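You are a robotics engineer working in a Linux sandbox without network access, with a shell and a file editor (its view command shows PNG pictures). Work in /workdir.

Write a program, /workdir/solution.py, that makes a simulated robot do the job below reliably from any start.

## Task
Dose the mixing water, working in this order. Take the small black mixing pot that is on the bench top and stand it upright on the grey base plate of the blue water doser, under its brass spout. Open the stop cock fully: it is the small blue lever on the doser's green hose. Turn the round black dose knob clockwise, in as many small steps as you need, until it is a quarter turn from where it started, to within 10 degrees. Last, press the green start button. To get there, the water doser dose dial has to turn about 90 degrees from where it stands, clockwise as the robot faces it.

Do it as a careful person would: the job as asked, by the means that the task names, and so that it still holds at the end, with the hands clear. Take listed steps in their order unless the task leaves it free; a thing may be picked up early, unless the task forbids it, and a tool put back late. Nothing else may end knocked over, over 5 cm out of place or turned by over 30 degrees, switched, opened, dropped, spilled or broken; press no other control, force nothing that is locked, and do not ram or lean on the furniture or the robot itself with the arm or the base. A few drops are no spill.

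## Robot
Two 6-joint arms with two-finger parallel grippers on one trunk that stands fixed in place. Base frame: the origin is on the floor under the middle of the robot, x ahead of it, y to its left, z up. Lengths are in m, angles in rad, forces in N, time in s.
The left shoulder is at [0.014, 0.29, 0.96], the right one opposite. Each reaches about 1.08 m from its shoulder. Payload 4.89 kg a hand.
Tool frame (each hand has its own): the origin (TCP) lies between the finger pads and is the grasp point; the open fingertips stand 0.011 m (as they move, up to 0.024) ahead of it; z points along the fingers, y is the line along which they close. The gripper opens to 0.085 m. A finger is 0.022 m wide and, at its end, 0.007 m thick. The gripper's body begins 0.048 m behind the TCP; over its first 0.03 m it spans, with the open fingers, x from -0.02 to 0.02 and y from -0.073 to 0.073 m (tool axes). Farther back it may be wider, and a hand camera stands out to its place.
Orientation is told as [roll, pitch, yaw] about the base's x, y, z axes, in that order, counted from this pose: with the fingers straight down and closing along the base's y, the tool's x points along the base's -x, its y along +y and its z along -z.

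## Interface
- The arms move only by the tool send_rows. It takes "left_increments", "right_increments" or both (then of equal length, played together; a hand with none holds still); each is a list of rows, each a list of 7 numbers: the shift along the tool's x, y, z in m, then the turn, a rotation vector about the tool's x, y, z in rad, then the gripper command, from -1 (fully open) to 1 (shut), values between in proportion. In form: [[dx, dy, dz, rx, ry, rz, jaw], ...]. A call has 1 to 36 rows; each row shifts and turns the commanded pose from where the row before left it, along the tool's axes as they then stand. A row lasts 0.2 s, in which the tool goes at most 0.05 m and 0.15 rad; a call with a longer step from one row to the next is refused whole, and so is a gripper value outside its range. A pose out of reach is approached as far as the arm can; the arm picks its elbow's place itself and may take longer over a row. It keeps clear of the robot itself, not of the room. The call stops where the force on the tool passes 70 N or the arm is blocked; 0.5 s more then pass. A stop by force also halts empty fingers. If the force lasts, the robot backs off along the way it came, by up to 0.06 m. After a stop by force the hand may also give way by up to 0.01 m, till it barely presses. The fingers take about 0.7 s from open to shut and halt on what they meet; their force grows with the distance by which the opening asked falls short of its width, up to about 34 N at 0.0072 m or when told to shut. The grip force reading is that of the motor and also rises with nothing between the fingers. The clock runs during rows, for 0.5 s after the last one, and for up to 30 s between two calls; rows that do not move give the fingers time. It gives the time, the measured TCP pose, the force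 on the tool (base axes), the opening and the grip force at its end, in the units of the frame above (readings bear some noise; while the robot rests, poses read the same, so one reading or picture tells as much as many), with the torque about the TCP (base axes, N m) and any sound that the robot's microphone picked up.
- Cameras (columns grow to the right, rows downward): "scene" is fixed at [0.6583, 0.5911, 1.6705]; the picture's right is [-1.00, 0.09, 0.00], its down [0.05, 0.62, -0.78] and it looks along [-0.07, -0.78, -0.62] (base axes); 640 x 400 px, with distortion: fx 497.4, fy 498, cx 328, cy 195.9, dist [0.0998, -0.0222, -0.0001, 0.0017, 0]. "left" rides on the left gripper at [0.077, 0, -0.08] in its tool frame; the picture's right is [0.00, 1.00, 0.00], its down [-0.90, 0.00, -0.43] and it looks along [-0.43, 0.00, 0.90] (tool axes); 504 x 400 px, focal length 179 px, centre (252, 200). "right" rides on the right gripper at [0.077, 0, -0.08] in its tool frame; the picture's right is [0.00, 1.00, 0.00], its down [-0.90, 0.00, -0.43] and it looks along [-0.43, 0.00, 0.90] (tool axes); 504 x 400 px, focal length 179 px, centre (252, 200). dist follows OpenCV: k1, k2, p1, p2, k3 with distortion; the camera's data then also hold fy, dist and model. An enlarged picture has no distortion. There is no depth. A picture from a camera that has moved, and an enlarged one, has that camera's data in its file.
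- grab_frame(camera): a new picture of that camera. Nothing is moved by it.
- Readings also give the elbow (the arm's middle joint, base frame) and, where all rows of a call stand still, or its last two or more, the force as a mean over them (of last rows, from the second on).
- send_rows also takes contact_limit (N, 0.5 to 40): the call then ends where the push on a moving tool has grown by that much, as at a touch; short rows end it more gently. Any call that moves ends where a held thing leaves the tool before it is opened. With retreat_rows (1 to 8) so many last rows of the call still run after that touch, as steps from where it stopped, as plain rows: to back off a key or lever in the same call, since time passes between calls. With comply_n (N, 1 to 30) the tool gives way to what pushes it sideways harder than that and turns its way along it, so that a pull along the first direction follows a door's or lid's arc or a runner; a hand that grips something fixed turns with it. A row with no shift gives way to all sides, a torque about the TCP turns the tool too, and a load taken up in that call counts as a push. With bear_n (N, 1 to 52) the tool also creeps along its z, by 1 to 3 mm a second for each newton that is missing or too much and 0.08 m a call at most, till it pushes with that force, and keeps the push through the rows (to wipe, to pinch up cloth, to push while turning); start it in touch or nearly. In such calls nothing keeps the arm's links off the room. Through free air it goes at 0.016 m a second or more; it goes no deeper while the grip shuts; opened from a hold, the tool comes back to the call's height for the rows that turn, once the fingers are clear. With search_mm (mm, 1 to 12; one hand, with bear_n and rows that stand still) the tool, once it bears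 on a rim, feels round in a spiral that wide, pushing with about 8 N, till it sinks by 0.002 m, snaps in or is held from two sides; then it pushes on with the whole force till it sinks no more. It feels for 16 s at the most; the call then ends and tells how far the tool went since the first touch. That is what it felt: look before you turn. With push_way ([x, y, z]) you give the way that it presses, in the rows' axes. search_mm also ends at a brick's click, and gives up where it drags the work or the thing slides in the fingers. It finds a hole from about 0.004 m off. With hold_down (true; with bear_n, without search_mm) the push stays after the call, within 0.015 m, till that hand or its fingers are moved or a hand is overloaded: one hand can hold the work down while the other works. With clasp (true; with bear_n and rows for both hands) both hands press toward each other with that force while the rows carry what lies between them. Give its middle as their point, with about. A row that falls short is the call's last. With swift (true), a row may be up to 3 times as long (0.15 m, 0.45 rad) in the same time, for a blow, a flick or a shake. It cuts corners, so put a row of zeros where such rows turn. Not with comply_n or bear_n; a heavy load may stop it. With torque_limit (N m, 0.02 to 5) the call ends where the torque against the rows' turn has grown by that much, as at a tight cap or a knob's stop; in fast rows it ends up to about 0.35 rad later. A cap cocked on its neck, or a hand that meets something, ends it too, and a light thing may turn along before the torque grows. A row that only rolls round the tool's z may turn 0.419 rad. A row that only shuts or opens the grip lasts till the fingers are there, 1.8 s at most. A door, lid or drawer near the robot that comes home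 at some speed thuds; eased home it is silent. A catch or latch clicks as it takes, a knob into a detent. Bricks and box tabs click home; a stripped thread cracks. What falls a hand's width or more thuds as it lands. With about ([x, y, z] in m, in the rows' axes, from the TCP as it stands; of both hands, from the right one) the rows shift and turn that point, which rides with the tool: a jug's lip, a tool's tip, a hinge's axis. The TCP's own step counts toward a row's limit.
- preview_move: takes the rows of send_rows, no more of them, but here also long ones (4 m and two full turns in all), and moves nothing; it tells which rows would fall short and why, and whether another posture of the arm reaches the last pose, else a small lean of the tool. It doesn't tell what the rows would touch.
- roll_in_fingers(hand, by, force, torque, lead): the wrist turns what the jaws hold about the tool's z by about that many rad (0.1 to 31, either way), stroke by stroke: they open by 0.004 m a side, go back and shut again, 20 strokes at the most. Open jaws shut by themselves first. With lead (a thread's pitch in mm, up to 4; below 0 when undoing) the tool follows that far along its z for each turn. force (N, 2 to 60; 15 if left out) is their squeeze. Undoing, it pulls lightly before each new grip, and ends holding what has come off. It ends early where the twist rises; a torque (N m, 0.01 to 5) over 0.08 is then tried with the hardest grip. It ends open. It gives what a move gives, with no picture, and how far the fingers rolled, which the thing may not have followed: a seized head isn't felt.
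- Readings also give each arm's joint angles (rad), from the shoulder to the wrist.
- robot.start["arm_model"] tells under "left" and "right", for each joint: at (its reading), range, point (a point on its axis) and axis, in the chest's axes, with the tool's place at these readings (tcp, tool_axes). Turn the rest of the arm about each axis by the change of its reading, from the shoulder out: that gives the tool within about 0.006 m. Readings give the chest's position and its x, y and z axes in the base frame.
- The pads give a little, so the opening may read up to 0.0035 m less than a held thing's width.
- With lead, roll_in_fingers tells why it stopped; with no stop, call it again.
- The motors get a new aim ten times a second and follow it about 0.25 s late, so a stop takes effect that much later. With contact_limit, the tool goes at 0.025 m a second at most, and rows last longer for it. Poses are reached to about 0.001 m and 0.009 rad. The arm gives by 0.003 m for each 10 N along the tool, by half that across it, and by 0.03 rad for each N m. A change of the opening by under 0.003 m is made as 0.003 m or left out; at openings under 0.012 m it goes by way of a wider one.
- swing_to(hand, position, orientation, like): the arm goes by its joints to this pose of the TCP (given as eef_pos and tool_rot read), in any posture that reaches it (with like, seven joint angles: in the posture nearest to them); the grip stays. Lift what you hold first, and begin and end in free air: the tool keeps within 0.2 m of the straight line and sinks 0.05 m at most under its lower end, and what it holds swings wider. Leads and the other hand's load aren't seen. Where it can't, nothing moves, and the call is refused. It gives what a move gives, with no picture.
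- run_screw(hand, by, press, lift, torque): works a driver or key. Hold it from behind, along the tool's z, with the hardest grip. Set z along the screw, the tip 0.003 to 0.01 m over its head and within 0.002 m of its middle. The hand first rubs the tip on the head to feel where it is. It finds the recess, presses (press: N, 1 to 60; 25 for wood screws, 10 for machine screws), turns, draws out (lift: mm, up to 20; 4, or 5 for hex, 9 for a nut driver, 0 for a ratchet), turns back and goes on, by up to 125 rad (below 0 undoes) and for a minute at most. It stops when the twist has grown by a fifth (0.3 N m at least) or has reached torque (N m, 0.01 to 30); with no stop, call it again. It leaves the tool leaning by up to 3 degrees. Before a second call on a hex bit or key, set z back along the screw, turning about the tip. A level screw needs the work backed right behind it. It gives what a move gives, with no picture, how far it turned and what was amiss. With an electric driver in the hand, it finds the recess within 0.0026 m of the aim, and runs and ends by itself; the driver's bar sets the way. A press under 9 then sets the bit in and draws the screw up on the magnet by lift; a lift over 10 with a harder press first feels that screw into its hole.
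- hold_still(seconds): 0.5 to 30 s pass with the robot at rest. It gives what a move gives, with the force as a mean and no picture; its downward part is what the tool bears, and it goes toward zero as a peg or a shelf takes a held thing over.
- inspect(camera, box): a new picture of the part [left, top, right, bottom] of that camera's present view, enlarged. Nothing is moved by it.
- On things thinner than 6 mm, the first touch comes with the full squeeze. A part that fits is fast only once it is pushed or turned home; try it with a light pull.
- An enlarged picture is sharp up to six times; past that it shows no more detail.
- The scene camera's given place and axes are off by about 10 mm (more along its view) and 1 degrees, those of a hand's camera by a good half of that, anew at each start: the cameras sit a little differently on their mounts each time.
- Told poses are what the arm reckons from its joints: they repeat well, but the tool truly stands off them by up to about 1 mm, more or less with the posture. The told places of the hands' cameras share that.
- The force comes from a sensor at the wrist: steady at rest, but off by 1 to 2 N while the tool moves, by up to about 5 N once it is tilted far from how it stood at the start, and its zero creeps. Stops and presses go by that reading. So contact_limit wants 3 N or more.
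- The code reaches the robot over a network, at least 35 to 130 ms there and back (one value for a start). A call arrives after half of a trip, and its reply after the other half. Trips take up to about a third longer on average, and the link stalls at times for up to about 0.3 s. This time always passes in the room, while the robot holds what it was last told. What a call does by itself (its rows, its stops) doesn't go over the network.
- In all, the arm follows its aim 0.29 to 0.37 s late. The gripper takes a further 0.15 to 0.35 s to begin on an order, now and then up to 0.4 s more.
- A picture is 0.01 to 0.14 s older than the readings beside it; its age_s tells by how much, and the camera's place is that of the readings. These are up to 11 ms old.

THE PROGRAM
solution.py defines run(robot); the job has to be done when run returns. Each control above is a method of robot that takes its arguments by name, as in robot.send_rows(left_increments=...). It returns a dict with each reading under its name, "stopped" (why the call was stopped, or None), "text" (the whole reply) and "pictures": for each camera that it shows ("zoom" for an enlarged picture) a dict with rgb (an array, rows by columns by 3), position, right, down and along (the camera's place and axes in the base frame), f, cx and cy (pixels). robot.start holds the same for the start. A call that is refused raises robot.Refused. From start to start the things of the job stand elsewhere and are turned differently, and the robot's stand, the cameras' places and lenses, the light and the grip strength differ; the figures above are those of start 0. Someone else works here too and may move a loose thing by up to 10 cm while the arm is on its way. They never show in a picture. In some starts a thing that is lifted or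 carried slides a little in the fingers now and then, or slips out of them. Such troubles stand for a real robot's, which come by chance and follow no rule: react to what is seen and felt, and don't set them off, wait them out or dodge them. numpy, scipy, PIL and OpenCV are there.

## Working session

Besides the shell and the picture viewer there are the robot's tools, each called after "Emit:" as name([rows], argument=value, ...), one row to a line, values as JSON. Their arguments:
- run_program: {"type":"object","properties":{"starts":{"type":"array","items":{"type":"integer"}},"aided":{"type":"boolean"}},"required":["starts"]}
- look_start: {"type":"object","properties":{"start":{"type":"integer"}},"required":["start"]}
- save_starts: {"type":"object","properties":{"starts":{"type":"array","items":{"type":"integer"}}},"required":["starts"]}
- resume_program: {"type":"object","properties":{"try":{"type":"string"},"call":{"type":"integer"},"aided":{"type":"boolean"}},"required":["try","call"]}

Start 0 reads:
clock: 0.0
left_eef_pos: [0.3456, 0.1762, 1.3103]
left_tool_rot: [0.0, 0.0, -0.002]
left_wrist_force: [0.0, 0.0, 0.0]
left_ft_torque: [0.0, 0.0, 0.0]
left_opening: 0.0851
left_grasp_force: 0.1
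left_joint angles: [0.342, -0.234, 0.0, 1.332, 1.098, 1.571, 0.34]
left_elbow: [-0.0351, 0.446, 1.3729]
right_eef_pos: [0.3664, -0.1268, 1.3097]
right_tool_rot: [0.0, 0.0, -0.001]
right_wrist_force: [0.0, 0.0, 0.0]
right_ft_torque: [0.0, 0.0, 0.0]
right_opening: 0.0851
right_grasp_force: 0.1
right_joint angles: [0.442, -0.119, 0.0, 1.241, 1.122, 1.571, 0.443]
right_elbow: [0.0112, -0.435, 1.382]
chest position: [0.0001, -0.0001, 0.96]
chest axes: [[1.0, -0.0004, 0.0], [0.0004, 1.0, 0.0], [0.0, 0.0, 1.0]]
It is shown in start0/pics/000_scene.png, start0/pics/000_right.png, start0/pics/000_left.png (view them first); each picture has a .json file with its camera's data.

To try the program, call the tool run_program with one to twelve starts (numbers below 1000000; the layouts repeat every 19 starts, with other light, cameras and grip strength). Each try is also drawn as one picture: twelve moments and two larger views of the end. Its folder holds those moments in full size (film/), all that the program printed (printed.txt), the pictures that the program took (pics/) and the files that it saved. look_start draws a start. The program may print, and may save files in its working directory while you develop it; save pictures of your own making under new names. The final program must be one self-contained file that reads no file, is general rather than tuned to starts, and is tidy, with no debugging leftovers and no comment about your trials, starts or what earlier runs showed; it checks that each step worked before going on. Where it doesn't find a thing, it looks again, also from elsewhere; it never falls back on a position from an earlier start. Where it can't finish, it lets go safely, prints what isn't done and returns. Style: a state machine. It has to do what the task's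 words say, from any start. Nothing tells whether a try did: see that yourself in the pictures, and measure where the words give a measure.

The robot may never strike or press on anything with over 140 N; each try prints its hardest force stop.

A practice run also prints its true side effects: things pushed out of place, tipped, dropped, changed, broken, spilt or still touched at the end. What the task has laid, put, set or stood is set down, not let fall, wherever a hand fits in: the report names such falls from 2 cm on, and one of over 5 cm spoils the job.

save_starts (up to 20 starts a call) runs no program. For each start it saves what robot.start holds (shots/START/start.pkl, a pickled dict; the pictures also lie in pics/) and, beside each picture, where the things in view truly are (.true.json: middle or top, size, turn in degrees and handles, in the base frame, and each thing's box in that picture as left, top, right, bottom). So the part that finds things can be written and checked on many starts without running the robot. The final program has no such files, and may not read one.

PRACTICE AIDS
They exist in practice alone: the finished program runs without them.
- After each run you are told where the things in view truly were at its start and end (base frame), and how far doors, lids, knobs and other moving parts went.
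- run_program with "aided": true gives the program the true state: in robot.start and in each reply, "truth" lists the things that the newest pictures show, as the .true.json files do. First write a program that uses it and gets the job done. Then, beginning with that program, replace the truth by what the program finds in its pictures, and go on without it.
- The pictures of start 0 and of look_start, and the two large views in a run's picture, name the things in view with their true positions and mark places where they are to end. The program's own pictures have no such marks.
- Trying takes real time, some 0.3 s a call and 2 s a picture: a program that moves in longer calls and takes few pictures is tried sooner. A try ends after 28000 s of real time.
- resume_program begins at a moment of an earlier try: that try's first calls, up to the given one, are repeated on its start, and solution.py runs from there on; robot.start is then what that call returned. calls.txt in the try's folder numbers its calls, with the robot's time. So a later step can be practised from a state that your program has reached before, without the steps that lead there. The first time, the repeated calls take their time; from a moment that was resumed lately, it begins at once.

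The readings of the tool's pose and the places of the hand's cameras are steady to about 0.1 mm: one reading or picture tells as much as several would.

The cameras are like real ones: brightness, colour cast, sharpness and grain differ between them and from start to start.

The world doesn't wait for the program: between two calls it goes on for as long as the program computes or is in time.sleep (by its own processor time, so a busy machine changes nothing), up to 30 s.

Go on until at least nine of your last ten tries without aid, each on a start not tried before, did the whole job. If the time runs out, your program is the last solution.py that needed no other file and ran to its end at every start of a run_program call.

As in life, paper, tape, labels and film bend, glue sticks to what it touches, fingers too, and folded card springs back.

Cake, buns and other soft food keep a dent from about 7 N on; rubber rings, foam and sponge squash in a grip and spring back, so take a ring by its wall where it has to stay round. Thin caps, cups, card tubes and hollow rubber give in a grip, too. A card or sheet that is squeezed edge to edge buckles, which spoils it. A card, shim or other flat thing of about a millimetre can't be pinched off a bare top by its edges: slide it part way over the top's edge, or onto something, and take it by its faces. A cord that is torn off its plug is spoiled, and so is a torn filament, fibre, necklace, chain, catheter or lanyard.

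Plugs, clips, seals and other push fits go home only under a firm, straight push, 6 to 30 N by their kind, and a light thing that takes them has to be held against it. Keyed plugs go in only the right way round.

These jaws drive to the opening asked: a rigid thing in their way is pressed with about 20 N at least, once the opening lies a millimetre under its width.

```bash
cd /workdir; ls -laR . | head -50; cat start0/pics/*.json
```

```text
.:
total 16
drwxr-xr-x  4 agent agent 4096 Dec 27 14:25 .
drwxr-xr-x 22 root  root  4096 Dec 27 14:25 ..
drwxr-xr-x  2 agent agent 4096 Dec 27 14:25 pics
drwxr-xr-x  3 agent agent 4096 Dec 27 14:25 start0

./pics:
total 8
drwxr-xr-x 2 agent agent 4096 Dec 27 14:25 .
drwxr-xr-x 4 agent agent 4096 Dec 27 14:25 ..

./start0:
total 12
drwxr-xr-x 3 agent agent 4096 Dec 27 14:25 .
drwxr-xr-x 4 agent agent 4096 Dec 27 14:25 ..
drwxr-xr-x 2 agent agent 4096 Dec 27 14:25 pics

./start0/pics:
total 856
drwxr-xr-x 2 agent agent   4096 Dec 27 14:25 .
drwxr-xr-x 3 agent agent   4096 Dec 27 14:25 ..
-rw-r--r-- 1 agent agent    197 Jan  1  1970 000_left.json
-rw-r--r-- 1 agent agent 268137 Jan  1  1970 000_left.png
-rw-r--r-- 1 agent agent    193 Jan  1  1970 000_right.json
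-rw-r--r-- 1 agent agent 246441 Jan  1  1970 000_right.png
-rw-r--r-- 1 agent agent    276 Jan  1  1970 000_scene.json
-rw-r--r-- 1 agent agent 335243 Jan  1  1970 000_scene.png
{"position": [0.2678, 0.1766, 1.3894], "right": [-0.0003, 1.0, -0.0028], "down": [0.9026, 0.0015, 0.4304], "along": [0.4304, -0.0024, -0.9026], "f": 178.7, "cx": 252.0, "cy": 200.0, "age_s": 0.039}{"position": [0.2897, -0.1268, 1.3903], "right": [-0.0, 1.0, -0.0017], "down": [0.903, 0.0008, 0.4296], "along": [0.4296, -0.0016, -0.903], "f": 178.7, "cx": 252.0, "cy": 200.0, "age_s": 0.023}{"position": [0.6583, 0.5911, 1.6705], "right": [-0.9962, 0.0868, 0.0], "down": [0.0539, 0.6186, -0.7839], "along": [-0.068, -0.7809, -0.6209], "f": 497.4, "cx": 328.0, "cy": 195.9, "fy": 498.0, "dist": [0.0998, -0.0222, -0.0001, 0.0017, 0], "model": "radial", "age_s": 0.045}
```

View /workdir/start0/pics/000_scene.png

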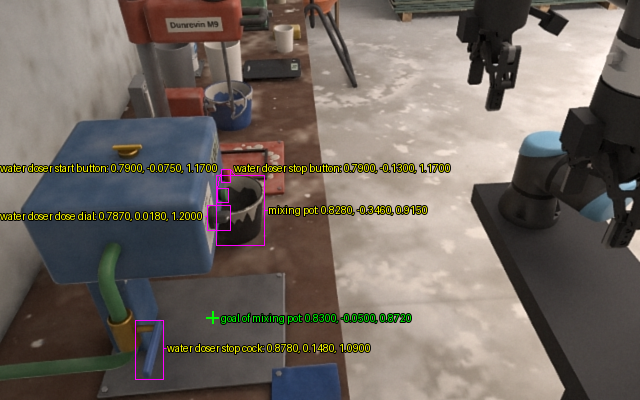

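View /workdir/start0/pics/000_right.png

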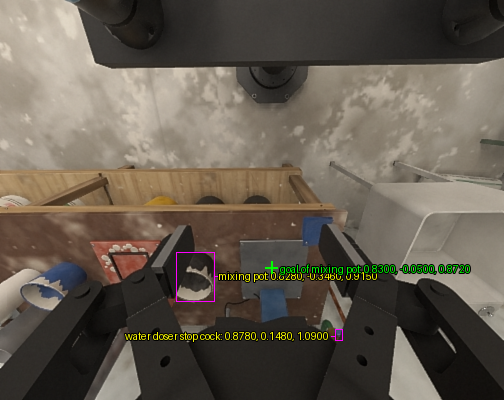

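View /workdir/start0/pics/000_left.png

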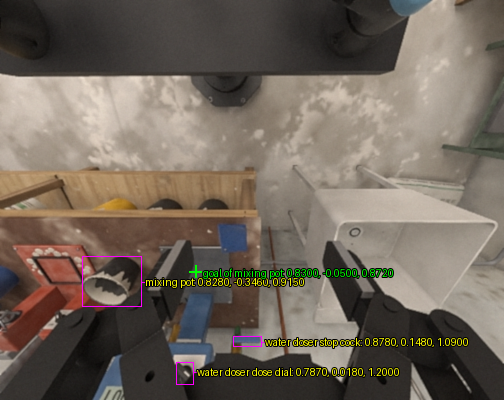

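Emit:
save_starts(starts=[0,1,2,3,4,5,6,7,8,9,10,11,12,13,14,15,16,17,18,19])

```text
shots/0: start.pkl, pics/000_scene.true.json, pics/000_right.true.json, pics/000_left.true.json
shots/1: start.pkl, pics/000_scene.true.json, pics/000_right.true.json, pics/000_left.true.json
shots/2: start.pkl, pics/000_scene.true.json, pics/000_right.true.json, pics/000_left.true.json
shots/3: start.pkl, pics/000_scene.true.json, pics/000_right.true.json, pics/000_left.true.json
shots/4: start.pkl, pics/000_scene.true.json, pics/000_right.true.json, pics/000_left.true.json
shots/5: start.pkl, pics/000_scene.true.json, pics/000_right.true.json, pics/000_left.true.json
shots/6: start.pkl, pics/000_scene.true.json, pics/000_right.true.json, pics/000_left.true.json
shots/7: start.pkl, pics/000_scene.true.json, pics/000_right.true.json, pics/000_left.true.json
shots/8: start.pkl, pics/000_scene.true.json, pics/000_right.true.json, pics/000_left.true.json
shots/9: start.pkl, pics/000_scene.true.json, pics/000_right.true.json, pics/000_left.true.json
shots/10: start.pkl, pics/000_scene.true.json, pics/000_right.true.json, pics/000_left.true.json
shots/11: start.pkl, pics/000_scene.true.json, pics/000_right.true.json, pics/000_left.true.json
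shots/12: start.pkl, pics/000_scene.true.json, pics/000_right.true.json, pics/000_left.true.json
shots/13: start.pkl, pics/000_scene.true.json, pics/000_right.true.json, pics/000_left.true.json
shots/14: start.pkl, pics/000_scene.true.json, pics/000_right.true.json, pics/000_left.true.json
shots/15: start.pkl, pics/000_scene.true.json, pics/000_right.true.json, pics/000_left.true.json
shots/16: start.pkl, pics/000_scene.true.json, pics/000_right.true.json, pics/000_left.true.json
shots/17: start.pkl, pics/000_scene.true.json, pics/000_right.true.json, pics/000_left.true.json
shots/18: start.pkl, pics/000_scene.true.json, pics/000_right.true.json, pics/000_left.true.json
shots/19: start.pkl, pics/000_scene.true.json, pics/000_right.true.json, pics/000_left.true.json
```

```bash
cd /workdir; ls -R shots | head -40; cat shots/0/pics/*.true.json; nproc; free -g; python3 -c "import cv2,scipy,numpy,sys;print(cv2.__version__,scipy.__version__,numpy.__version__,sys.version)"; pip list 2>/dev/null
```

```text
shots:
0
1
10
11
12
13
14
15
16
17
18
19
2
3
4
5
6
7
8
9

shots/0:
pics
start.pkl

shots/0/pics:
000_left.json
000_left.png
000_left.true.json
000_right.json
000_right.png
000_right.true.json
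000_scene.json
000_scene.png
000_scene.true.json

shots/1:
pics
start.pkl
{"time_s": 0.0, "things": [{"name": "mixing pot", "centre": [0.828, -0.346, 0.915], "size": [0.15, 0.146, 0.111], "yaw": 53.0, "tilt": 0, "foot_top_z": [0.86, 0.971], "box": [82, 256, 141, 306]}, {"name": "doser stand", "top": [0.83, -0.05, 0.872], "size": [0.16, 0.16], "yaw": 180.0}, {"name": "water doser stop cock", "centre": [0.878, 0.148, 1.09], "handles": [[0.876, 0.168, 1.09]], "moves": "turns", "axis": [-1.0, 0.0, 0.0], "pivot": [0.904, 0.12, 1.09], "now": 0.0, "shut_open": [0.0, 90.0], "box": [233, 336, 261, 346]}, {"name": "water doser dose dial", "centre": [0.787, 0.018, 1.2], "handles": [[0.781, 0.018, 1.2]], "moves": "turns", "axis": [1.0, 0.0, 0.0], "pivot": [0.8, 0.018, 1.2], "now": 0.0, "shut_open": [0.0, 120.0], "box": [176, 362, 193, 384]}, {"name": "water doser start button", "centre": [0.79, -0.075, 1.17], "handles": [[0.786, -0.075, 1.17]], "moves": "slides", "axis": [1.0, 0.0, 0.0], "now": -0.0, "shut_open": [0.0, 0.005]}, {"name": "water doser stop button", "centre": [0.79, -0.13, 1.17], "handles": [[0.786, -0.13, 1.17]], "moves": "slides", "axis": [1.0, 0.0, 0.0], "now": -0.0, "shut_open": [0.0, 0.005]}]}{"time_s": 0.0, "things": [{"name": "mixing pot", "centre": [0.828, -0.346, 0.915], "size": [0.15, 0.146, 0.111], "yaw": 53.0, "tilt": 0, "foot_top_z": [0.86, 0.971], "box": [176, 252, 214, 301]}, {"name": "doser stand", "top": [0.83, -0.05, 0.872], "size": [0.16, 0.16], "yaw": 180.0}, {"name": "water doser stop cock", "centre": [0.878, 0.148, 1.09], "handles": [[0.876, 0.168, 1.09]], "moves": "turns", "axis": [-1.0, 0.0, 0.0], "pivot": [0.904, 0.12, 1.09], "now": 0.0, "shut_open": [0.0, 90.0], "box": [335, 329, 342, 340]}, {"name": "water doser dose dial", "centre": [0.787,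 0.018, 1.2], "handles": [[0.781, 0.018, 1.2]], "moves": "turns", "axis": [1.0, 0.0, 0.0], "pivot": [0.8, 0.018, 1.2], "now": 0.0, "shut_open": [0.0, 120.0]}, {"name": "water doser start button", "centre": [0.79, -0.075, 1.17], "handles": [[0.786, -0.075, 1.17]], "moves": "slides", "axis": [1.0, 0.0, 0.0], "now": -0.0, "shut_open": [0.0, 0.005]}, {"name": "water doser stop button", "centre": [0.79, -0.13, 1.17], "handles": [[0.786, -0.13, 1.17]], "moves": "slides", "axis": [1.0, 0.0, 0.0], "now": -0.0, "shut_open": [0.0, 0.005]}]}{"time_s": 0.0, "things": [{"name": "mixing pot", "centre": [0.828, -0.346, 0.915], "size": [0.15, 0.146, 0.111], "yaw": 53.0, "tilt": 0, "foot_top_z": [0.86, 0.971], "box": [216, 175, 264, 245]}, {"name": "doser stand", "top": [0.83, -0.05, 0.872], "size": [0.16, 0.16], "yaw": 180.0}, {"name": "water doser stop cock", "centre": [0.878, 0.148, 1.09], "handles": [[0.876, 0.168, 1.09]], "moves": "turns", "axis": [-1.0, 0.0, 0.0], "pivot": [0.904, 0.12, 1.09], "now": 0.0, "shut_open": [0.0, 90.0], "box": [135, 320, 163, 379]}, {"name": "water doser dose dial", "centre": [0.787, 0.018, 1.2], "handles": [[0.781, 0.018, 1.2]], "moves": "turns", "axis": [1.0, 0.0, 0.0], "pivot": [0.8, 0.018, 1.2], "now": 0.0, "shut_open": [0.0, 120.0], "box": [207, 205, 230, 230]}, {"name": "water doser start button", "centre": [0.79, -0.075, 1.17], "handles": [[0.786, -0.075, 1.17]], "moves": "slides", "axis": [1.0, 0.0, 0.0], "now": -0.0, "shut_open": [0.0, 0.005], "box": [217, 188, 228, 202]}, {"name": "water doser stop button", "centre": [0.79, -0.13, 1.17], "handles": [[0.786, -0.13, 1.17]], "moves": "slides", "axis": [1.0, 0.0, 0.0], "now": -0.0, "shut_open": [0.0, 0.005], "box": [221, 169, 230, 182]}]}2
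               total        used        free      shared  buff/cache   available
Mem:               3           0           3           0           0           3
Swap:              0           0           0
4.12.0 1.16.1 2.3.5 3.13.15 (main, Aug  5 2026, 12:25:43) [GCC 15.3.0]
```

```bash
cd /workdir; mkdir -p dev; cat > dev/tab.py <<'E'
import json,pickle,numpy as np,glob
from PIL import Image
for s in range(20):
    T={}
    for f in glob.glob(f'shots/{s}/pics/*.true.json'):
        for t in json.load(open(f))['things']: T[t['name']]=t
    d=pickle.load(open(f'shots/{s}/start.pkl','rb'))
    print('==',s, d['pictures']['scene']['position'], d['pictures']['scene']['along'], d['left_eef_pos'], d['right_eef_pos'])
    for k,t in T.items():
        print('   ',{a:b for a,b in t.items() if a not in('box','moves')})
print({k:(v if k!='pictures' else {a:{x:(y if x!='rgb' else y.shape) for x,y in b.items()} for a,b in v.items()}) for k,v in d.items()})
for cam in ['scene','left','right']:
  for part in range(2):
    ims=[Image.open(f'shots/{s}/pics/000_{cam}.png') for s in range(part*10,part*10+10)]
    w,h=ims[0].size
    M=Image.new('RGB',(w*3,h*4))
    for i,im in enumerate(ims): M.paste(im,((i%3)*w,(i//3)*h))
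    M.save(f'dev/m_{cam}{part}.png')
E
python3 dev/tab.py
```

```text
== 0 [0.6583 0.5911 1.6705] [-0.068  -0.7809 -0.6209] [0.3456, 0.1762, 1.3103] [0.3664, -0.1268, 1.3097]
    {'name': 'mixing pot', 'centre': [0.828, -0.346, 0.915], 'size': [0.15, 0.146, 0.111], 'yaw': 53.0, 'tilt': 0, 'foot_top_z': [0.86, 0.971]}
    {'name': 'doser stand', 'top': [0.83, -0.05, 0.872], 'size': [0.16, 0.16], 'yaw': 180.0}
    {'name': 'water doser stop cock', 'centre': [0.878, 0.148, 1.09], 'handles': [[0.876, 0.168, 1.09]], 'axis': [-1.0, 0.0, 0.0], 'pivot': [0.904, 0.12, 1.09], 'now': 0.0, 'shut_open': [0.0, 90.0]}
    {'name': 'water doser dose dial', 'centre': [0.787, 0.018, 1.2], 'handles': [[0.781, 0.018, 1.2]], 'axis': [1.0, 0.0, 0.0], 'pivot': [0.8, 0.018, 1.2], 'now': 0.0, 'shut_open': [0.0, 120.0]}
    {'name': 'water doser start button', 'centre': [0.79, -0.075, 1.17], 'handles': [[0.786, -0.075, 1.17]], 'axis': [1.0, 0.0, 0.0], 'now': -0.0, 'shut_open': [0.0, 0.005]}
    {'name': 'water doser stop button', 'centre': [0.79, -0.13, 1.17], 'handles': [[0.786, -0.13, 1.17]], 'axis': [1.0, 0.0, 0.0], 'now': -0.0, 'shut_open': [0.0, 0.005]}
== 1 [0.5516 0.8011 2.0764] [ 0.0521 -0.6105 -0.7903] [0.321, 0.2189, 1.363] [0.3847, -0.046, 1.334]
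    {'name': 'mixing pot', 'centre': [0.695, -0.183, 0.915], 'size': [0.15, 0.146, 0.111], 'yaw': 6.0, 'tilt': 0, 'foot_top_z': [0.86, 0.971]}
    {'name': 'doser stand', 'top': [0.78, 0.1, 0.872], 'size': [0.16, 0.16], 'yaw': 180.0}
    {'name': 'water doser stop cock', 'centre': [0.828, 0.298, 1.09], 'handles': [[0.826, 0.318, 1.09]], 'axis': [-1.0, 0.0, 0.0], 'pivot': [0.854, 0.27, 1.09], 'now': 0.0, 'shut_open': [0.0, 90.0]}
    {'name': 'water doser dose dial', 'centre': [0.737, 0.168, 1.2], 'handles': [[0.731, 0.168, 1.2]], 'axis': [1.0, 0.0, 0.0], 'pivot': [0.75, 0.168, 1.2], 'now': 0.0, 'shut_open': [0.0, 120.0]}
    {'name': 'water doser start button', 'centre': [0.74, 0.075, 1.17], 'handles': [[0.736, 0.075, 1.17]], 'axis': [1.0, 0.0, 0.0], 'now': -0.0, 'shut_open': [0.0, 0.005]}
    {'name': 'water doser stop button', 'centre': [0.74, 0.02, 1.17], 'handles': [[0.736, 0.02, 1.17]], 'axis': [1.0, 0.0, 0.0], 'now': -0.0, 'shut_open': [0.0, 0.005]}
== 2 [0.2991 0.4418 1.7958] [ 0.5096 -0.4429 -0.7377] [0.338, 0.1911, 1.31] [0.3676, -0.1247, 1.3376]
    {'name': 'mixing pot', 'centre': [0.774, -0.259, 0.915], 'size': [0.15, 0.146, 0.111], 'yaw': -35.0, 'tilt': 0, 'foot_top_z': [0.86, 0.971]}
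    {'name': 'doser stand', 'top': [0.78, 0.05, 0.872], 'size': [0.16, 0.16], 'yaw': -180.0}
    {'name': 'water doser stop cock', 'centre': [0.828, 0.249, 1.09], 'handles': [[0.826, 0.269, 1.09]], 'axis': [-1.0, 0.0, 0.0], 'pivot': [0.854, 0.22, 1.09], 'now': 0.0, 'shut_open': [0.0, 90.0]}
    {'name': 'water doser dose dial', 'centre': [0.737, 0.118, 1.2], 'handles': [[0.731, 0.118, 1.2]], 'axis': [1.0, 0.0, 0.0], 'pivot': [0.75, 0.118, 1.2], 'now': 0.0, 'shut_open': [0.0, 120.0]}
    {'name': 'water doser start button', 'centre': [0.74, 0.025, 1.17], 'handles': [[0.736, 0.025, 1.17]], 'axis': [1.0, 0.0, 0.0], 'now': -0.0, 'shut_open': [0.0, 0.005]}
    {'name': 'water doser stop button', 'centre': [0.74, -0.03, 1.17], 'handles': [[0.736, -0.03, 1.17]], 'axis': [1.0, 0.0, 0.0], 'now': -0.0, 'shut_open': [0.0, 0.005]}
== 3 [0.5269 0.6137 1.7414] [ 0.1018 -0.7123 -0.6944] [0.3291, 0.2054, 1.31] [0.3745, -0.1008, 1.3662]
    {'name': 'mixing pot', 'centre': [0.623, -0.168, 0.915], 'size': [0.15, 0.146, 0.111], 'yaw': 126.0, 'tilt': 0, 'foot_top_z': [0.86, 0.971]}
    {'name': 'doser stand', 'top': [0.78, 0.05, 0.872], 'size': [0.16, 0.16], 'yaw': 180.0}
    {'name': 'water doser stop cock', 'centre': [0.828, 0.248, 1.09], 'handles': [[0.826, 0.268, 1.09]], 'axis': [-1.0, 0.0, 0.0], 'pivot': [0.854, 0.22, 1.09], 'now': 0.0, 'shut_open': [0.0, 90.0]}
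    {'name': 'water doser dose dial', 'centre': [0.737, 0.118, 1.2], 'handles': [[0.731, 0.118, 1.2]], 'axis': [1.0, 0.0, 0.0], 'pivot': [0.75, 0.118, 1.2], 'now': 0.0, 'shut_open': [0.0, 120.0]}
    {'name': 'water doser start button', 'centre': [0.74, 0.025, 1.17], 'handles': [[0.736, 0.025, 1.17]], 'axis': [1.0, 0.0, 0.0], 'now': -0.0, 'shut_open': [0.0, 0.005]}
    {'name': 'water doser stop button', 'centre': [0.74, -0.03, 1.17], 'handles': [[0.736, -0.03, 1.17]], 'axis': [1.0, 0.0, 0.0], 'now': -0.0, 'shut_open': [0.0, 0.005]}
== 4 [0.4045 0.5595 1.7893] [ 0.3806 -0.5626 -0.734 ] [0.3638, 0.3041, 1.3389] [0.3711, -0.1133, 1.3571]
    {'name': 'mixing pot', 'centre': [0.771, -0.144, 0.915], 'size': [0.15, 0.146, 0.111], 'yaw': 124.0, 'tilt': 0, 'foot_top_z': [0.86, 0.971]}
    {'name': 'doser stand', 'top': [0.78, 0.1, 0.872], 'size': [0.16, 0.16], 'yaw': 180.0}
    {'name': 'water doser stop cock', 'centre': [0.828, 0.298, 1.09], 'handles': [[0.826, 0.318, 1.09]], 'axis': [-1.0, 0.0, 0.0], 'pivot': [0.854, 0.27, 1.09], 'now': 0.0, 'shut_open': [0.0, 90.0]}
    {'name': 'water doser dose dial', 'centre': [0.737, 0.168, 1.2], 'handles': [[0.731, 0.168, 1.2]], 'axis': [1.0, 0.0, 0.0], 'pivot': [0.75, 0.168, 1.2], 'now': 0.0, 'shut_open': [0.0, 120.0]}
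    {'name': 'water doser start button', 'centre': [0.74, 0.075, 1.17], 'handles': [[0.736, 0.075, 1.17]], 'axis': [1.0, 0.0, 0.0], 'now': -0.0, 'shut_open': [0.0, 0.005]}
    {'name': 'water doser stop button', 'centre': [0.74, 0.02, 1.17], 'handles': [[0.736, 0.02, 1.17]], 'axis': [1.0, 0.0, 0.0], 'now': -0.0, 'shut_open': [0.0, 0.005]}
== 5 [0.5348 0.6146 1.7806] [ 0.1478 -0.657  -0.7392] [0.3423, 0.183, 1.31] [0.3843, -0.0518, 1.3399]
    {'name': 'mixing pot', 'centre': [0.765, -0.246, 0.915], 'size': [0.15, 0.146, 0.111], 'yaw': -84.0, 'tilt': 0, 'foot_top_z': [0.86, 0.971]}
    {'name': 'doser stand', 'top': [0.83, 0.1, 0.872], 'size': [0.16, 0.16], 'yaw': 180.0}
    {'name': 'water doser stop cock', 'centre': [0.878, 0.298, 1.09], 'handles': [[0.876, 0.318, 1.09]], 'axis': [-1.0, 0.0, 0.0], 'pivot': [0.904, 0.27, 1.09], 'now': 0.0, 'shut_open': [0.0, 90.0]}
    {'name': 'water doser dose dial', 'centre': [0.787, 0.168, 1.2], 'handles': [[0.781, 0.168, 1.2]], 'axis': [1.0, 0.0, 0.0], 'pivot': [0.8, 0.168, 1.2], 'now': 0.0, 'shut_open': [0.0, 120.0]}
    {'name': 'water doser start button', 'centre': [0.79, 0.075, 1.17], 'handles': [[0.786, 0.075, 1.17]], 'axis': [1.0, 0.0, 0.0], 'now': -0.0, 'shut_open': [0.0, 0.005]}
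    {'name': 'water doser stop button', 'centre': [0.79, 0.02, 1.17], 'handles': [[0.786, 0.02, 1.17]], 'axis': [1.0, 0.0, 0.0], 'now': -0.0, 'shut_open': [0.0, 0.005]}
== 6 [0.5141 0.5832 1.7516] [ 0.2138 -0.684  -0.6975] [0.3861, 0.2755, 1.3099] [0.3758, -0.0974, 1.3647]
    {'name': 'mixing pot', 'centre': [0.68, -0.235, 0.915], 'size': [0.15, 0.146, 0.111], 'yaw': -36.0, 'tilt': 0, 'foot_top_z': [0.86, 0.971]}
    {'name': 'doser stand', 'top': [0.83, 0.05, 0.872], 'size': [0.16, 0.16], 'yaw': 180.0}
    {'name': 'water doser stop cock', 'centre': [0.878, 0.248, 1.09], 'handles': [[0.876, 0.268, 1.09]], 'axis': [-1.0, 0.0, 0.0], 'pivot': [0.904, 0.22, 1.09], 'now': 0.0, 'shut_open': [0.0, 90.0]}
    {'name': 'water doser dose dial', 'centre': [0.787, 0.118, 1.2], 'handles': [[0.781, 0.118, 1.2]], 'axis': [1.0, 0.0, 0.0], 'pivot': [0.8, 0.118, 1.2], 'now': 0.0, 'shut_open': [0.0, 120.0]}
    {'name': 'water doser start button', 'centre': [0.79, 0.025, 1.17], 'handles': [[0.786, 0.025, 1.17]], 'axis': [1.0, 0.0, 0.0], 'now': -0.0, 'shut_open': [0.0, 0.005]}
== 7 [0.6125 0.5384 1.7664] [-0.0496 -0.6581 -0.7513] [0.3262, 0.2093, 1.3101] [0.3624, -0.1386, 1.31]
    {'name': 'mixing pot', 'centre': [0.764, -0.225, 0.915], 'size': [0.15, 0.146, 0.111], 'yaw': -129.0, 'tilt': 0, 'foot_top_z': [0.86, 0.971]}
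    {'name': 'doser stand', 'top': [0.78, 0.0, 0.872], 'size': [0.16, 0.16], 'yaw': 180.0}
    {'name': 'water doser stop cock', 'centre': [0.828, 0.198, 1.09], 'handles': [[0.826, 0.218, 1.09]], 'axis': [-1.0, 0.0, 0.0], 'pivot': [0.854, 0.17, 1.09], 'now': 0.0, 'shut_open': [0.0, 90.0]}
    {'name': 'water doser dose dial', 'centre': [0.737, 0.068, 1.2], 'handles': [[0.731, 0.068, 1.2]], 'axis': [1.0, 0.0, 0.0], 'pivot': [0.75, 0.068, 1.2], 'now': 0.0, 'shut_open': [0.0, 120.0]}
    {'name': 'water doser start button', 'centre': [0.74, -0.025, 1.17], 'handles': [[0.736, -0.025, 1.17]], 'axis': [1.0, 0.0, 0.0], 'now': -0.0, 'shut_open': [0.0, 0.005]}
    {'name': 'water doser stop button', 'centre': [0.74, -0.08, 1.17], 'handles': [[0.736, -0.08, 1.17]], 'axis': [1.0, 0.0, 0.0], 'now': -0.0, 'shut_open': [0.0, 0.005]}
== 8 [0.2722 0.3204 1.8975] [ 0.5541 -0.3474 -0.7565] [0.3308, 0.2022, 1.357] [0.3641, -0.1342, 1.3102]
    {'name': 'mixing pot', 'centre': [0.827, -0.305, 0.915], 'size': [0.15, 0.146, 0.111], 'yaw': -6.0, 'tilt': 0, 'foot_top_z': [0.86, 0.971]}
    {'name': 'doser stand', 'top': [0.93, 0.05, 0.872], 'size': [0.16, 0.16], 'yaw': 180.0}
    {'name': 'water doser stop cock', 'centre': [0.978, 0.248, 1.09], 'handles': [[0.976, 0.268, 1.09]], 'axis': [-1.0, 0.0, 0.0], 'pivot': [1.004, 0.22, 1.09], 'now': 0.0, 'shut_open': [0.0, 90.0]}
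    {'name': 'water doser dose dial', 'centre': [0.887, 0.118, 1.2], 'handles': [[0.881, 0.118, 1.2]], 'axis': [1.0, 0.0, 0.0], 'pivot': [0.9, 0.118, 1.2], 'now': 0.0, 'shut_open': [0.0, 120.0]}
    {'name': 'water doser start button', 'centre': [0.89, 0.025, 1.17], 'handles': [[0.886, 0.025, 1.17]], 'axis': [1.0, 0.0, 0.0], 'now': -0.0, 'shut_open': [0.0, 0.005]}
== 9 [0.3779 0.4411 1.8538] [ 0.3629 -0.4704 -0.8044] [0.3667, 0.3001, 1.3097] [0.371, -0.1144, 1.352]
    {'name': 'mixing pot', 'centre': [0.814, -0.164, 0.915], 'size': [0.15, 0.146, 0.111], 'yaw': -153.0, 'tilt': 0, 'foot_top_z': [0.86, 0.971]}
    {'name': 'doser stand', 'top': [0.78, 0.1, 0.872], 'size': [0.16, 0.16], 'yaw': 180.0}
    {'name': 'water doser stop cock', 'centre': [0.828, 0.298, 1.09], 'handles': [[0.826, 0.318, 1.09]], 'axis': [-1.0, 0.0, 0.0], 'pivot': [0.854, 0.27, 1.09], 'now': 0.0, 'shut_open': [0.0, 90.0]}
    {'name': 'water doser dose dial', 'centre': [0.737, 0.168, 1.2], 'handles': [[0.731, 0.168, 1.2]], 'axis': [1.0, 0.0, 0.0], 'pivot': [0.75, 0.168, 1.2], 'now': 0.0, 'shut_open': [0.0, 120.0]}
    {'name': 'water doser start button', 'centre': [0.74, 0.075, 1.17], 'handles': [[0.736, 0.075, 1.17]], 'axis': [1.0, 0.0, 0.0], 'now': -0.0, 'shut_open': [0.0, 0.005]}
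    {'name': 'water doser stop button', 'centre': [0.74, 0.02, 1.17], 'handles': [[0.736, 0.02, 1.17]], 'axis': [1.0, 0.0, 0.0], 'now': -0.0, 'shut_open': [0.0, 0.005]}
== 10 [0.4097 0.5311 1.8087] [ 0.3497 -0.5973 -0.7217] [0.3264, 0.2097, 1.31] [0.3797, -0.0768, 1.3104]
    {'name': 'mixing pot', 'centre': [0.682, -0.189, 0.915], 'size': [0.15, 0.146, 0.111], 'yaw': -157.0, 'tilt': 0, 'foot_top_z': [0.86, 0.971]}
    {'name': 'doser stand', 'top': [0.83, 0.05, 0.872], 'size': [0.16, 0.16], 'yaw': -180.0}
    {'name': 'water doser stop cock', 'centre': [0.878, 0.249, 1.09], 'handles': [[0.876, 0.269, 1.09]], 'axis': [-1.0, 0.0, 0.0], 'pivot': [0.904, 0.22, 1.09], 'now': 0.0, 'shut_open': [0.0, 90.0]}
    {'name': 'water doser dose dial', 'centre': [0.787, 0.118, 1.2], 'handles': [[0.781, 0.118, 1.2]], 'axis': [1.0, 0.0, 0.0], 'pivot': [0.8, 0.118, 1.2], 'now': 0.0, 'shut_open': [0.0, 120.0]}
    {'name': 'water doser start button', 'centre': [0.79, 0.025, 1.17], 'handles': [[0.786, 0.025, 1.17]], 'axis': [1.0, 0.0, 0.0], 'now': -0.0, 'shut_open': [0.0, 0.005]}
    {'name': 'water doser stop button', 'centre': [0.79, -0.03, 1.17], 'handles': [[0.786, -0.03, 1.17]], 'axis': [1.0, 0.0, 0.0], 'now': -0.0, 'shut_open': [0.0, 0.005]}
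== 11 [0.6199 0.2677 1.6948] [-0.0499 -0.8034 -0.5933] [0.3839, -0.0576, 1.3098] [0.3129, -0.3565, 1.3768]
    {'name': 'mixing pot', 'centre': [0.54, -0.7, 0.915], 'size': [0.15, 0.146, 0.111], 'yaw': -31.0, 'tilt': 0, 'foot_top_z': [0.86, 0.971]}
    {'name': 'doser stand', 'top': [0.693, -0.481, 0.872], 'size': [0.16, 0.16], 'yaw': 135.0}
    {'name': 'water doser stop cock', 'centre': [0.867, -0.374, 1.09], 'handles': [[0.88, -0.358, 1.09]], 'axis': [-0.71, 0.71, 0.0], 'pivot': [0.865, -0.413, 1.09], 'now': 0.0, 'shut_open': [0.0, 90.0]}
    {'name': 'water doser dose dial', 'centre': [0.711, -0.402, 1.2], 'handles': [[0.706, -0.398, 1.2]], 'axis': [0.71, -0.71, 0.0], 'pivot': [0.72, -0.412, 1.2], 'now': 0.0, 'shut_open': [0.0, 120.0]}
    {'name': 'water doser start button', 'centre': [0.647, -0.47, 1.17], 'handles': [[0.644, -0.467, 1.17]], 'axis': [0.71, -0.71, 0.0], 'now': -0.0, 'shut_open': [0.0, 0.005]}
    {'name': 'water doser stop button', 'centre': [0.608, -0.509, 1.17], 'handles': [[0.605, -0.506, 1.17]], 'axis': [0.71, -0.71, 0.0], 'now': -0.0, 'shut_open': [0.0, 0.005]}
== 12 [0.5096 0.0633 1.8537] [ 0.026  -0.6318 -0.7747] [0.3844, -0.0577, 1.3096] [0.3208, -0.3491, 1.3821]
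    {'name': 'mixing pot', 'centre': [0.451, -0.783, 0.915], 'size': [0.15, 0.146, 0.111], 'yaw': 86.0, 'tilt': 0, 'foot_top_z': [0.86, 0.971]}
    {'name': 'doser stand', 'top': [0.622, -0.481, 0.872], 'size': [0.16, 0.16], 'yaw': 135.0}
    {'name': 'water doser stop cock', 'centre': [0.797, -0.374, 1.09], 'handles': [[0.809, -0.358, 1.09]], 'axis': [-0.71, 0.71, 0.0], 'pivot': [0.795, -0.413, 1.09], 'now': 0.0, 'shut_open': [0.0, 90.0]}
    {'name': 'water doser dose dial', 'centre': [0.64, -0.402, 1.2], 'handles': [[0.636, -0.398, 1.2]], 'axis': [0.71, -0.71, 0.0], 'pivot': [0.649, -0.412, 1.2], 'now': 0.0, 'shut_open': [0.0, 120.0]}
    {'name': 'water doser start button', 'centre': [0.577, -0.47, 1.17], 'handles': [[0.573, -0.467, 1.17]], 'axis': [0.71, -0.71, 0.0], 'now': -0.0, 'shut_open': [0.0, 0.005]}
    {'name': 'water doser stop button', 'centre': [0.538, -0.509, 1.17], 'handles': [[0.535, -0.506, 1.17]], 'axis': [0.71, -0.71, 0.0], 'now': -0.0, 'shut_open': [0.0, 0.005]}
    {'name': 'water doser motor valve', 'centre': [0.679, -0.537, 1.277], 'axis': [0.0, 0.0, 1.0], 'pivot': [0.679, -0.537, 1.27], 'now': 0.0, 'shut_open': [0.0, 90.0]}
== 13 [0.9584 0.1726 1.5924] [-0.5513 -0.664  -0.5052] [0.3842, -0.0561, 1.31] [0.3604, -0.4297, 1.3096]
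    {'name': 'mixing pot', 'centre': [0.382, -0.569, 0.915], 'size': [0.15, 0.146, 0.111], 'yaw': 166.0, 'tilt': 0, 'foot_top_z': [0.86, 0.971]}
    {'name': 'doser stand', 'top': [0.658, -0.516, 0.872], 'size': [0.16, 0.16], 'yaw': 135.0}
    {'name': 'water doser stop cock', 'centre': [0.832, -0.409, 1.09], 'handles': [[0.844, -0.394, 1.09]], 'axis': [-0.71, 0.71, 0.0], 'pivot': [0.83, -0.448, 1.09], 'now': 0.0, 'shut_open': [0.0, 90.0]}
    {'name': 'water doser dose dial', 'centre': [0.675, -0.438, 1.2], 'handles': [[0.671, -0.433, 1.2]], 'axis': [0.71, -0.71, 0.0], 'pivot': [0.684, -0.447, 1.2], 'now': 0.0, 'shut_open': [0.0, 120.0]}
    {'name': 'water doser start button', 'centre': [0.612, -0.506, 1.17], 'handles': [[0.609, -0.503, 1.17]], 'axis': [0.71, -0.71, 0.0], 'now': -0.0, 'shut_open': [0.0, 0.005]}
    {'name': 'water doser stop button', 'centre': [0.573, -0.545, 1.17], 'handles': [[0.57, -0.542, 1.17]], 'axis': [0.71, -0.71, 0.0], 'now': -0.0, 'shut_open': [0.0, 0.005]}
    {'name': 'water doser motor valve', 'centre': [0.714, -0.573, 1.277], 'axis': [0.0, 0.0, 1.0], 'pivot': [0.714, -0.573, 1.27], 'now': 0.0, 'shut_open': [0.0, 90.0]}
== 14 [0.5933 0.4739 1.8392] [ 0.0154 -0.5424 -0.84  ] [0.3502, 0.1675, 1.3105] [0.3708, -0.1145, 1.3099]
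    {'name': 'mixing pot', 'centre': [0.778, -0.279, 0.915], 'size': [0.15, 0.146, 0.111], 'yaw': -128.0, 'tilt': 0, 'foot_top_z': [0.86, 0.971]}
    {'name': 'doser stand', 'top': [0.78, 0.05, 0.872], 'size': [0.16, 0.16], 'yaw': 180.0}
    {'name': 'water doser stop cock', 'centre': [0.828, 0.248, 1.09], 'handles': [[0.826, 0.268, 1.09]], 'axis': [-1.0, 0.0, 0.0], 'pivot': [0.854, 0.22, 1.09], 'now': 0.0, 'shut_open': [0.0, 90.0]}
    {'name': 'water doser dose dial', 'centre': [0.737, 0.118, 1.2], 'handles': [[0.731, 0.118, 1.2]], 'axis': [1.0, 0.0, 0.0], 'pivot': [0.75, 0.118, 1.2], 'now': 0.0, 'shut_open': [0.0, 120.0]}
    {'name': 'water doser start button', 'centre': [0.74, 0.025, 1.17], 'handles': [[0.736, 0.025, 1.17]], 'axis': [1.0, 0.0, 0.0], 'now': -0.0, 'shut_open': [0.0, 0.005]}
    {'name': 'water doser stop button', 'centre': [0.74, -0.03, 1.17], 'handles': [[0.736, -0.03, 1.17]], 'axis': [1.0, 0.0, 0.0], 'now': -0.0, 'shut_open': [0.0, 0.005]}
== 15 [0.0285 0.4255 2.1318] [ 0.4812 -0.4731 -0.738 ] [0.3451, 0.1772, 1.3565] [0.3821, -0.6032, 1.3097]
    {'name': 'mixing pot', 'centre': [0.966, -0.345, 0.915], 'size': [0.15, 0.146, 0.111], 'yaw': 84.0, 'tilt': 0, 'foot_top_z': [0.86, 0.971]}
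    {'name': 'doser stand', 'top': [0.78, 0.0, 0.872], 'size': [0.16, 0.16], 'yaw': 180.0}
    {'name': 'water doser stop cock', 'centre': [0.828, 0.198, 1.09], 'handles': [[0.826, 0.218, 1.09]], 'axis': [-1.0, 0.0, 0.0], 'pivot': [0.854, 0.17, 1.09], 'now': 0.0, 'shut_open': [0.0, 90.0]}
    {'name': 'water doser dose dial', 'centre': [0.737, 0.068, 1.2], 'handles': [[0.731, 0.068, 1.2]], 'axis': [1.0, 0.0, 0.0], 'pivot': [0.75, 0.068, 1.2], 'now': 0.0, 'shut_open': [0.0, 120.0]}
    {'name': 'water doser start button', 'centre': [0.74, -0.025, 1.17], 'handles': [[0.736, -0.025, 1.17]], 'axis': [1.0, 0.0, 0.0], 'now': -0.0, 'shut_open': [0.0, 0.005]}
    {'name': 'plaster mixer head', 'centre': [0.827, -0.55, 1.302], 'handles': [[0.68, -0.55, 1.285]], 'axis': [0.0, 0.0, -1.0], 'now': 0.0, 'shut_open': [0.0, 0.155]}
== 16 [0.5905 0.6986 1.6759] [ 0.0111 -0.7693 -0.6388] [0.3257, 0.211, 1.3097] [0.3699, -0.117, 1.3098]
    {'name': 'mixing pot', 'centre': [0.726, -0.237, 0.915], 'size': [0.15, 0.146, 0.111], 'yaw': 17.0, 'tilt': 0, 'foot_top_z': [0.86, 0.971]}
    {'name': 'doser stand', 'top': [0.78, 0.1, 0.872], 'size': [0.16, 0.16], 'yaw': 180.0}
    {'name': 'water doser stop cock', 'centre': [0.828, 0.298, 1.09], 'handles': [[0.826, 0.318, 1.09]], 'axis': [-1.0, 0.0, 0.0], 'pivot': [0.854, 0.27, 1.09], 'now': 0.0, 'shut_open': [0.0, 90.0]}
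    {'name': 'water doser dose dial', 'centre': [0.737, 0.168, 1.2], 'handles': [[0.731, 0.168, 1.2]], 'axis': [1.0, 0.0, 0.0], 'pivot': [0.75, 0.168, 1.2], 'now': 0.0, 'shut_open': [0.0, 120.0]}
    {'name': 'water doser start button', 'centre': [0.74, 0.075, 1.17], 'handles': [[0.736, 0.075, 1.17]], 'axis': [1.0, 0.0, 0.0], 'now': -0.0, 'shut_open': [0.0, 0.005]}
    {'name': 'water doser stop button', 'centre': [0.74, 0.02, 1.17], 'handles': [[0.736, 0.02, 1.17]], 'axis': [1.0, 0.0, 0.0], 'now': -0.0, 'shut_open': [0.0, 0.005]}
== 17 [0.5452 0.5324 1.84  ] [ 0.0887 -0.5577 -0.8253] [0.3404, 0.1862, 1.3401] [0.3721, -0.1076, 1.3098]
    {'name': 'mixing pot', 'centre': [0.654, -0.218, 0.915], 'size': [0.15, 0.146, 0.111], 'yaw': 170.0, 'tilt': 0, 'foot_top_z': [0.86, 0.971]}
    {'name': 'doser stand', 'top': [0.78, 0.1, 0.872], 'size': [0.16, 0.16], 'yaw': 180.0}
    {'name': 'water doser stop cock', 'centre': [0.828, 0.298, 1.09], 'handles': [[0.826, 0.318, 1.09]], 'axis': [-1.0, 0.0, 0.0], 'pivot': [0.854, 0.27, 1.09], 'now': 0.0, 'shut_open': [0.0, 90.0]}
    {'name': 'water doser dose dial', 'centre': [0.737, 0.168, 1.2], 'handles': [[0.731, 0.168, 1.2]], 'axis': [1.0, 0.0, 0.0], 'pivot': [0.75, 0.168, 1.2], 'now': 0.0, 'shut_open': [0.0, 120.0]}
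    {'name': 'water doser start button', 'centre': [0.74, 0.075, 1.17], 'handles': [[0.736, 0.075, 1.17]], 'axis': [1.0, 0.0, 0.0], 'now': -0.0, 'shut_open': [0.0, 0.005]}
    {'name': 'water doser stop button', 'centre': [0.74, 0.02, 1.17], 'handles': [[0.736, 0.02, 1.17]], 'axis': [1.0, 0.0, 0.0], 'now': -0.0, 'shut_open': [0.0, 0.005]}
== 18 [0.6029 0.5658 1.8071] [ 0.0035 -0.6075 -0.7943] [0.3687, 0.2981, 1.3095] [0.3732, -0.1053, 1.3459]
    {'name': 'mixing pot', 'centre': [0.696, -0.233, 0.915], 'size': [0.15, 0.146, 0.111], 'yaw': -144.0, 'tilt': 0, 'foot_top_z': [0.86, 0.971]}
    {'name': 'doser stand', 'top': [0.78, 0.1, 0.872], 'size': [0.16, 0.16], 'yaw': 180.0}
    {'name': 'water doser stop cock', 'centre': [0.828, 0.298, 1.09], 'handles': [[0.826, 0.318, 1.09]], 'axis': [-1.0, 0.0, 0.0], 'pivot': [0.854, 0.27, 1.09], 'now': 0.0, 'shut_open': [0.0, 90.0]}
    {'name': 'water doser dose dial', 'centre': [0.737, 0.168, 1.2], 'handles': [[0.731, 0.168, 1.2]], 'axis': [1.0, 0.0, 0.0], 'pivot': [0.75, 0.168, 1.2], 'now': 0.0, 'shut_open': [0.0, 120.0]}
    {'name': 'water doser start button', 'centre': [0.74, 0.075, 1.17], 'handles': [[0.736, 0.075, 1.17]], 'axis': [1.0, 0.0, 0.0], 'now': -0.0, 'shut_open': [0.0, 0.005]}
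    {'name': 'water doser stop button', 'centre': [0.74, 0.02, 1.17], 'handles': [[0.736, 0.02, 1.17]], 'axis': [1.0, 0.0, 0.0], 'now': -0.0, 'shut_open': [0.0, 0.005]}
== 19 [0.3571 0.8869 1.7656] [ 0.2867 -0.8128 -0.507 ] [0.3535, 0.1594, 1.3098] [0.3435, -0.181, 1.3101]
    {'name': 'mixing pot', 'centre': [0.828, -0.346, 0.915], 'size': [0.15, 0.146, 0.111], 'yaw': 53.0, 'tilt': 0, 'foot_top_z': [0.86, 0.971]}
    {'name': 'doser stand', 'top': [0.83, -0.05, 0.872], 'size': [0.16, 0.16], 'yaw': 180.0}
    {'name': 'water doser stop cock', 'centre': [0.878, 0.148, 1.09], 'handles': [[0.876, 0.168, 1.09]], 'axis': [-1.0, 0.0, 0.0], 'pivot': [0.904, 0.12, 1.09], 'now': 0.0, 'shut_open': [0.0, 90.0]}
    {'name': 'water doser dose dial', 'centre': [0.787, 0.018, 1.2], 'handles': [[0.781, 0.018, 1.2]], 'axis': [1.0, 0.0, 0.0], 'pivot': [0.8, 0.018, 1.2], 'now': 0.0, 'shut_open': [0.0, 120.0]}
    {'name': 'water doser start button', 'centre': [0.79, -0.075, 1.17], 'handles': [[0.786, -0.075, 1.17]], 'axis': [1.0, 0.0, 0.0], 'now': -0.0, 'shut_open': [0.0, 0.005]}
{'stopped': None, 'text': 'clock: 0.0\nleft_eef_pos: [0.3535, 0.1594, 1.3098]\nleft_tool_rot: [0.0, 0.002, -0.001]\nleft_wrist_force: [0.0, 0.0, 0.0]\nleft_ft_torque: [0.0, 0.0, 0.0]\nleft_opening: 0.0851\nleft_grasp_force: 0.0\nleft_joint angles: [0.377, -0.194, 0.0, 1.302, 1.108, 1.571, 0.377]\nleft_elbow: [-0.0191, 0.4439, 1.377]\nright_eef_pos: [0.3435, -0.181, 1.3101]\nright_tool_rot: [0.0, 0.0, 0.002]\nright_wrist_force: [0.0, 0.0, 0.0]\nright_ft_torque: [0.0, 0.0, 0.0]\nright_opening: 0.0851\nright_grasp_force: 0.0\nright_joint angles: [0.332, -0.244, 0.0, 1.339, 1.094, 1.571, 0.33]\nright_elbow: [-0.0391, -0.4471, 1.3719]\nchest position: [-0.0002, -0.0, 0.9599]\nchest axes: [[1.0, -0.0004, 0.0], [0.0004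, 1.0, 0.0], [0.0, 0.0, 1.0]]', 'clock': 0.0, 'left_eef_pos': [0.3535, 0.1594, 1.3098], 'left_tool_rot': [0.0, 0.002, -0.001], 'left_wrist_force': [0.0, 0.0, 0.0], 'left_ft_torque': [0.0, 0.0, 0.0], 'left_opening': 0.0851, 'left_grasp_force': 0.0, 'left_joint angles': [0.377, -0.194, 0.0, 1.302, 1.108, 1.571, 0.377], 'left_elbow': [-0.0191, 0.4439, 1.377], 'right_eef_pos': [0.3435, -0.181, 1.3101], 'right_tool_rot': [0.0, 0.0, 0.002], 'right_wrist_force': [0.0, 0.0, 0.0], 'right_ft_torque': [0.0, 0.0, 0.0], 'right_opening': 0.0851, 'right_grasp_force': 0.0, 'right_joint angles': [0.332, -0.244, 0.0, 1.339, 1.094, 1.571, 0.33], 'right_elbow': [-0.0391, -0.4471, 1.3719], 'chest position': [-0.0002, -0.0, 0.9599], 'chest axes': [[1.0, -0.0004, 0.0], [0.0004, 1.0, 0.0], [0.0, 0.0, 1.0]], 'pictures': {'scene': {'position': array([0.3571, 0.8869, 1.7656]), 'right': array([-0.943 , -0.3327,  0.    ]), 'down': array([-0.1687,  0.4782, -0.8619]), 'along': array([ 0.2867, -0.8128, -0.507 ]), 'f': 535.5, 'cx': 328.0, 'cy': 195.9, 'fy': 536.1, 'dist': array([ 0.0998, -0.0222, -0.0001,  0.0017,  0.    ]), 'model': 'radial', 'age_s': 0.047, 'rgb': (400, 640, 3)}, 'right': {'position': array([ 0.2666, -0.181 ,  1.3903]), 'right': array([-1.6e-03,  1.0e+00, -6.0e-04]), 'down': array([0.9034, 0.0016, 0.4287]), 'along': array([ 4.287e-01,  1.000e-04, -9.034e-01]), 'f': 178.7, 'cx': 252.0, 'cy': 200.0, 'age_s': 0.039, 'rgb': (400, 504, 3)}, 'left': {'position': array([0.2769, 0.1595, 1.3895]), 'right': array([ 9.e-04,  1.e+00, -4.e-04]), 'down': array([ 9.038e-01, -6.000e-04,  4.279e-01]), 'along': array([ 4.279e-01, -8.000e-04, -9.038e-01]), 'f': 178.7, 'cx': 252.0, 'cy': 200.0, 'age_s': 0.028, 'rgb': (400, 504, 3)}}, 'arm_model': {'left': {'at': [0.37717, -0.19391, 0.0, 1.30236, 1.10759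, 1.57027, 0.37612], 'range': [[-2.96706, 2.96706], [-1.65806, 1.95477], [0.0, 0.0], [0.03491, 2.86234], [-1.15192, 4.76475], [-2.96706, 2.96706], [-3.05433, 3.05433]], 'point': [[0.06, 0.42, 0.0], [0.0092, 0.2917, 0.0], [0.0092, 0.2917, 0.0], [-0.0187, 0.4436, 0.417], [0.3075, 0.3144, 0.5919], [0.2607, 0.1963, 0.5919], [0.3536, 0.1595, 0.4918]], 'axis': [[0.0, 0.0, -1.0], [0.3683, 0.9297, 0.0], [0.0, 0.0, 0.0], [0.3683, 0.9297, 0.0], [-0.3683, -0.9297, 0.0], [0.9297, -0.3683, -0.0009], [0.001, 0.0001, 1.0]], 'slides': [False, False, False, False, False, False, False], 'tcp': [0.3535, 0.1595, 0.3497], 'tool_axes': [[-1.0, 0.001, 0.001], [0.001, 1.0, -0.0001], [-0.001, -0.0001, -1.0]]}, 'right': {'at': [0.33091, -0.24382, 0.0, 1.33849, 1.09467, 1.5708, 0.32952], 'range': [[-2.96706, 2.96706], [-1.65806, 1.95477], [0.0, 0.0], [0.03491, 2.86234], [-1.15192, 4.76475], [-2.96706, 2.96706], [-3.05433, 3.05433]], 'point': [[0.06, -0.42, 0.0], [0.0152, -0.2895, 0.0], [0.0152, -0.2895, 0.0], [-0.0393, -0.4467, 0.4124], [0.2902, -0.3335, 0.5921], [0.2489, -0.2134, 0.5921], [0.3435, -0.1809, 0.4921]], 'axis': [[0.0, 0.0, 1.0], [-0.325, 0.9457, 0.0], [0.0, 0.0, 0.0], [-0.325, 0.9457, 0.0], [0.325, -0.9457, 0.0], [-0.9457, -0.325, 0.0001], [-0.0001, -0.0001, -1.0]], 'slides': [False, False, False, False, False, False, False], 'tcp': [0.3435, -0.1809, 0.35], 'tool_axes': [[-1.0, -0.0014, 0.0001], [-0.0014, 1.0, -0.0001], [-0.0001, -0.0001, -1.0]]}}}
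```

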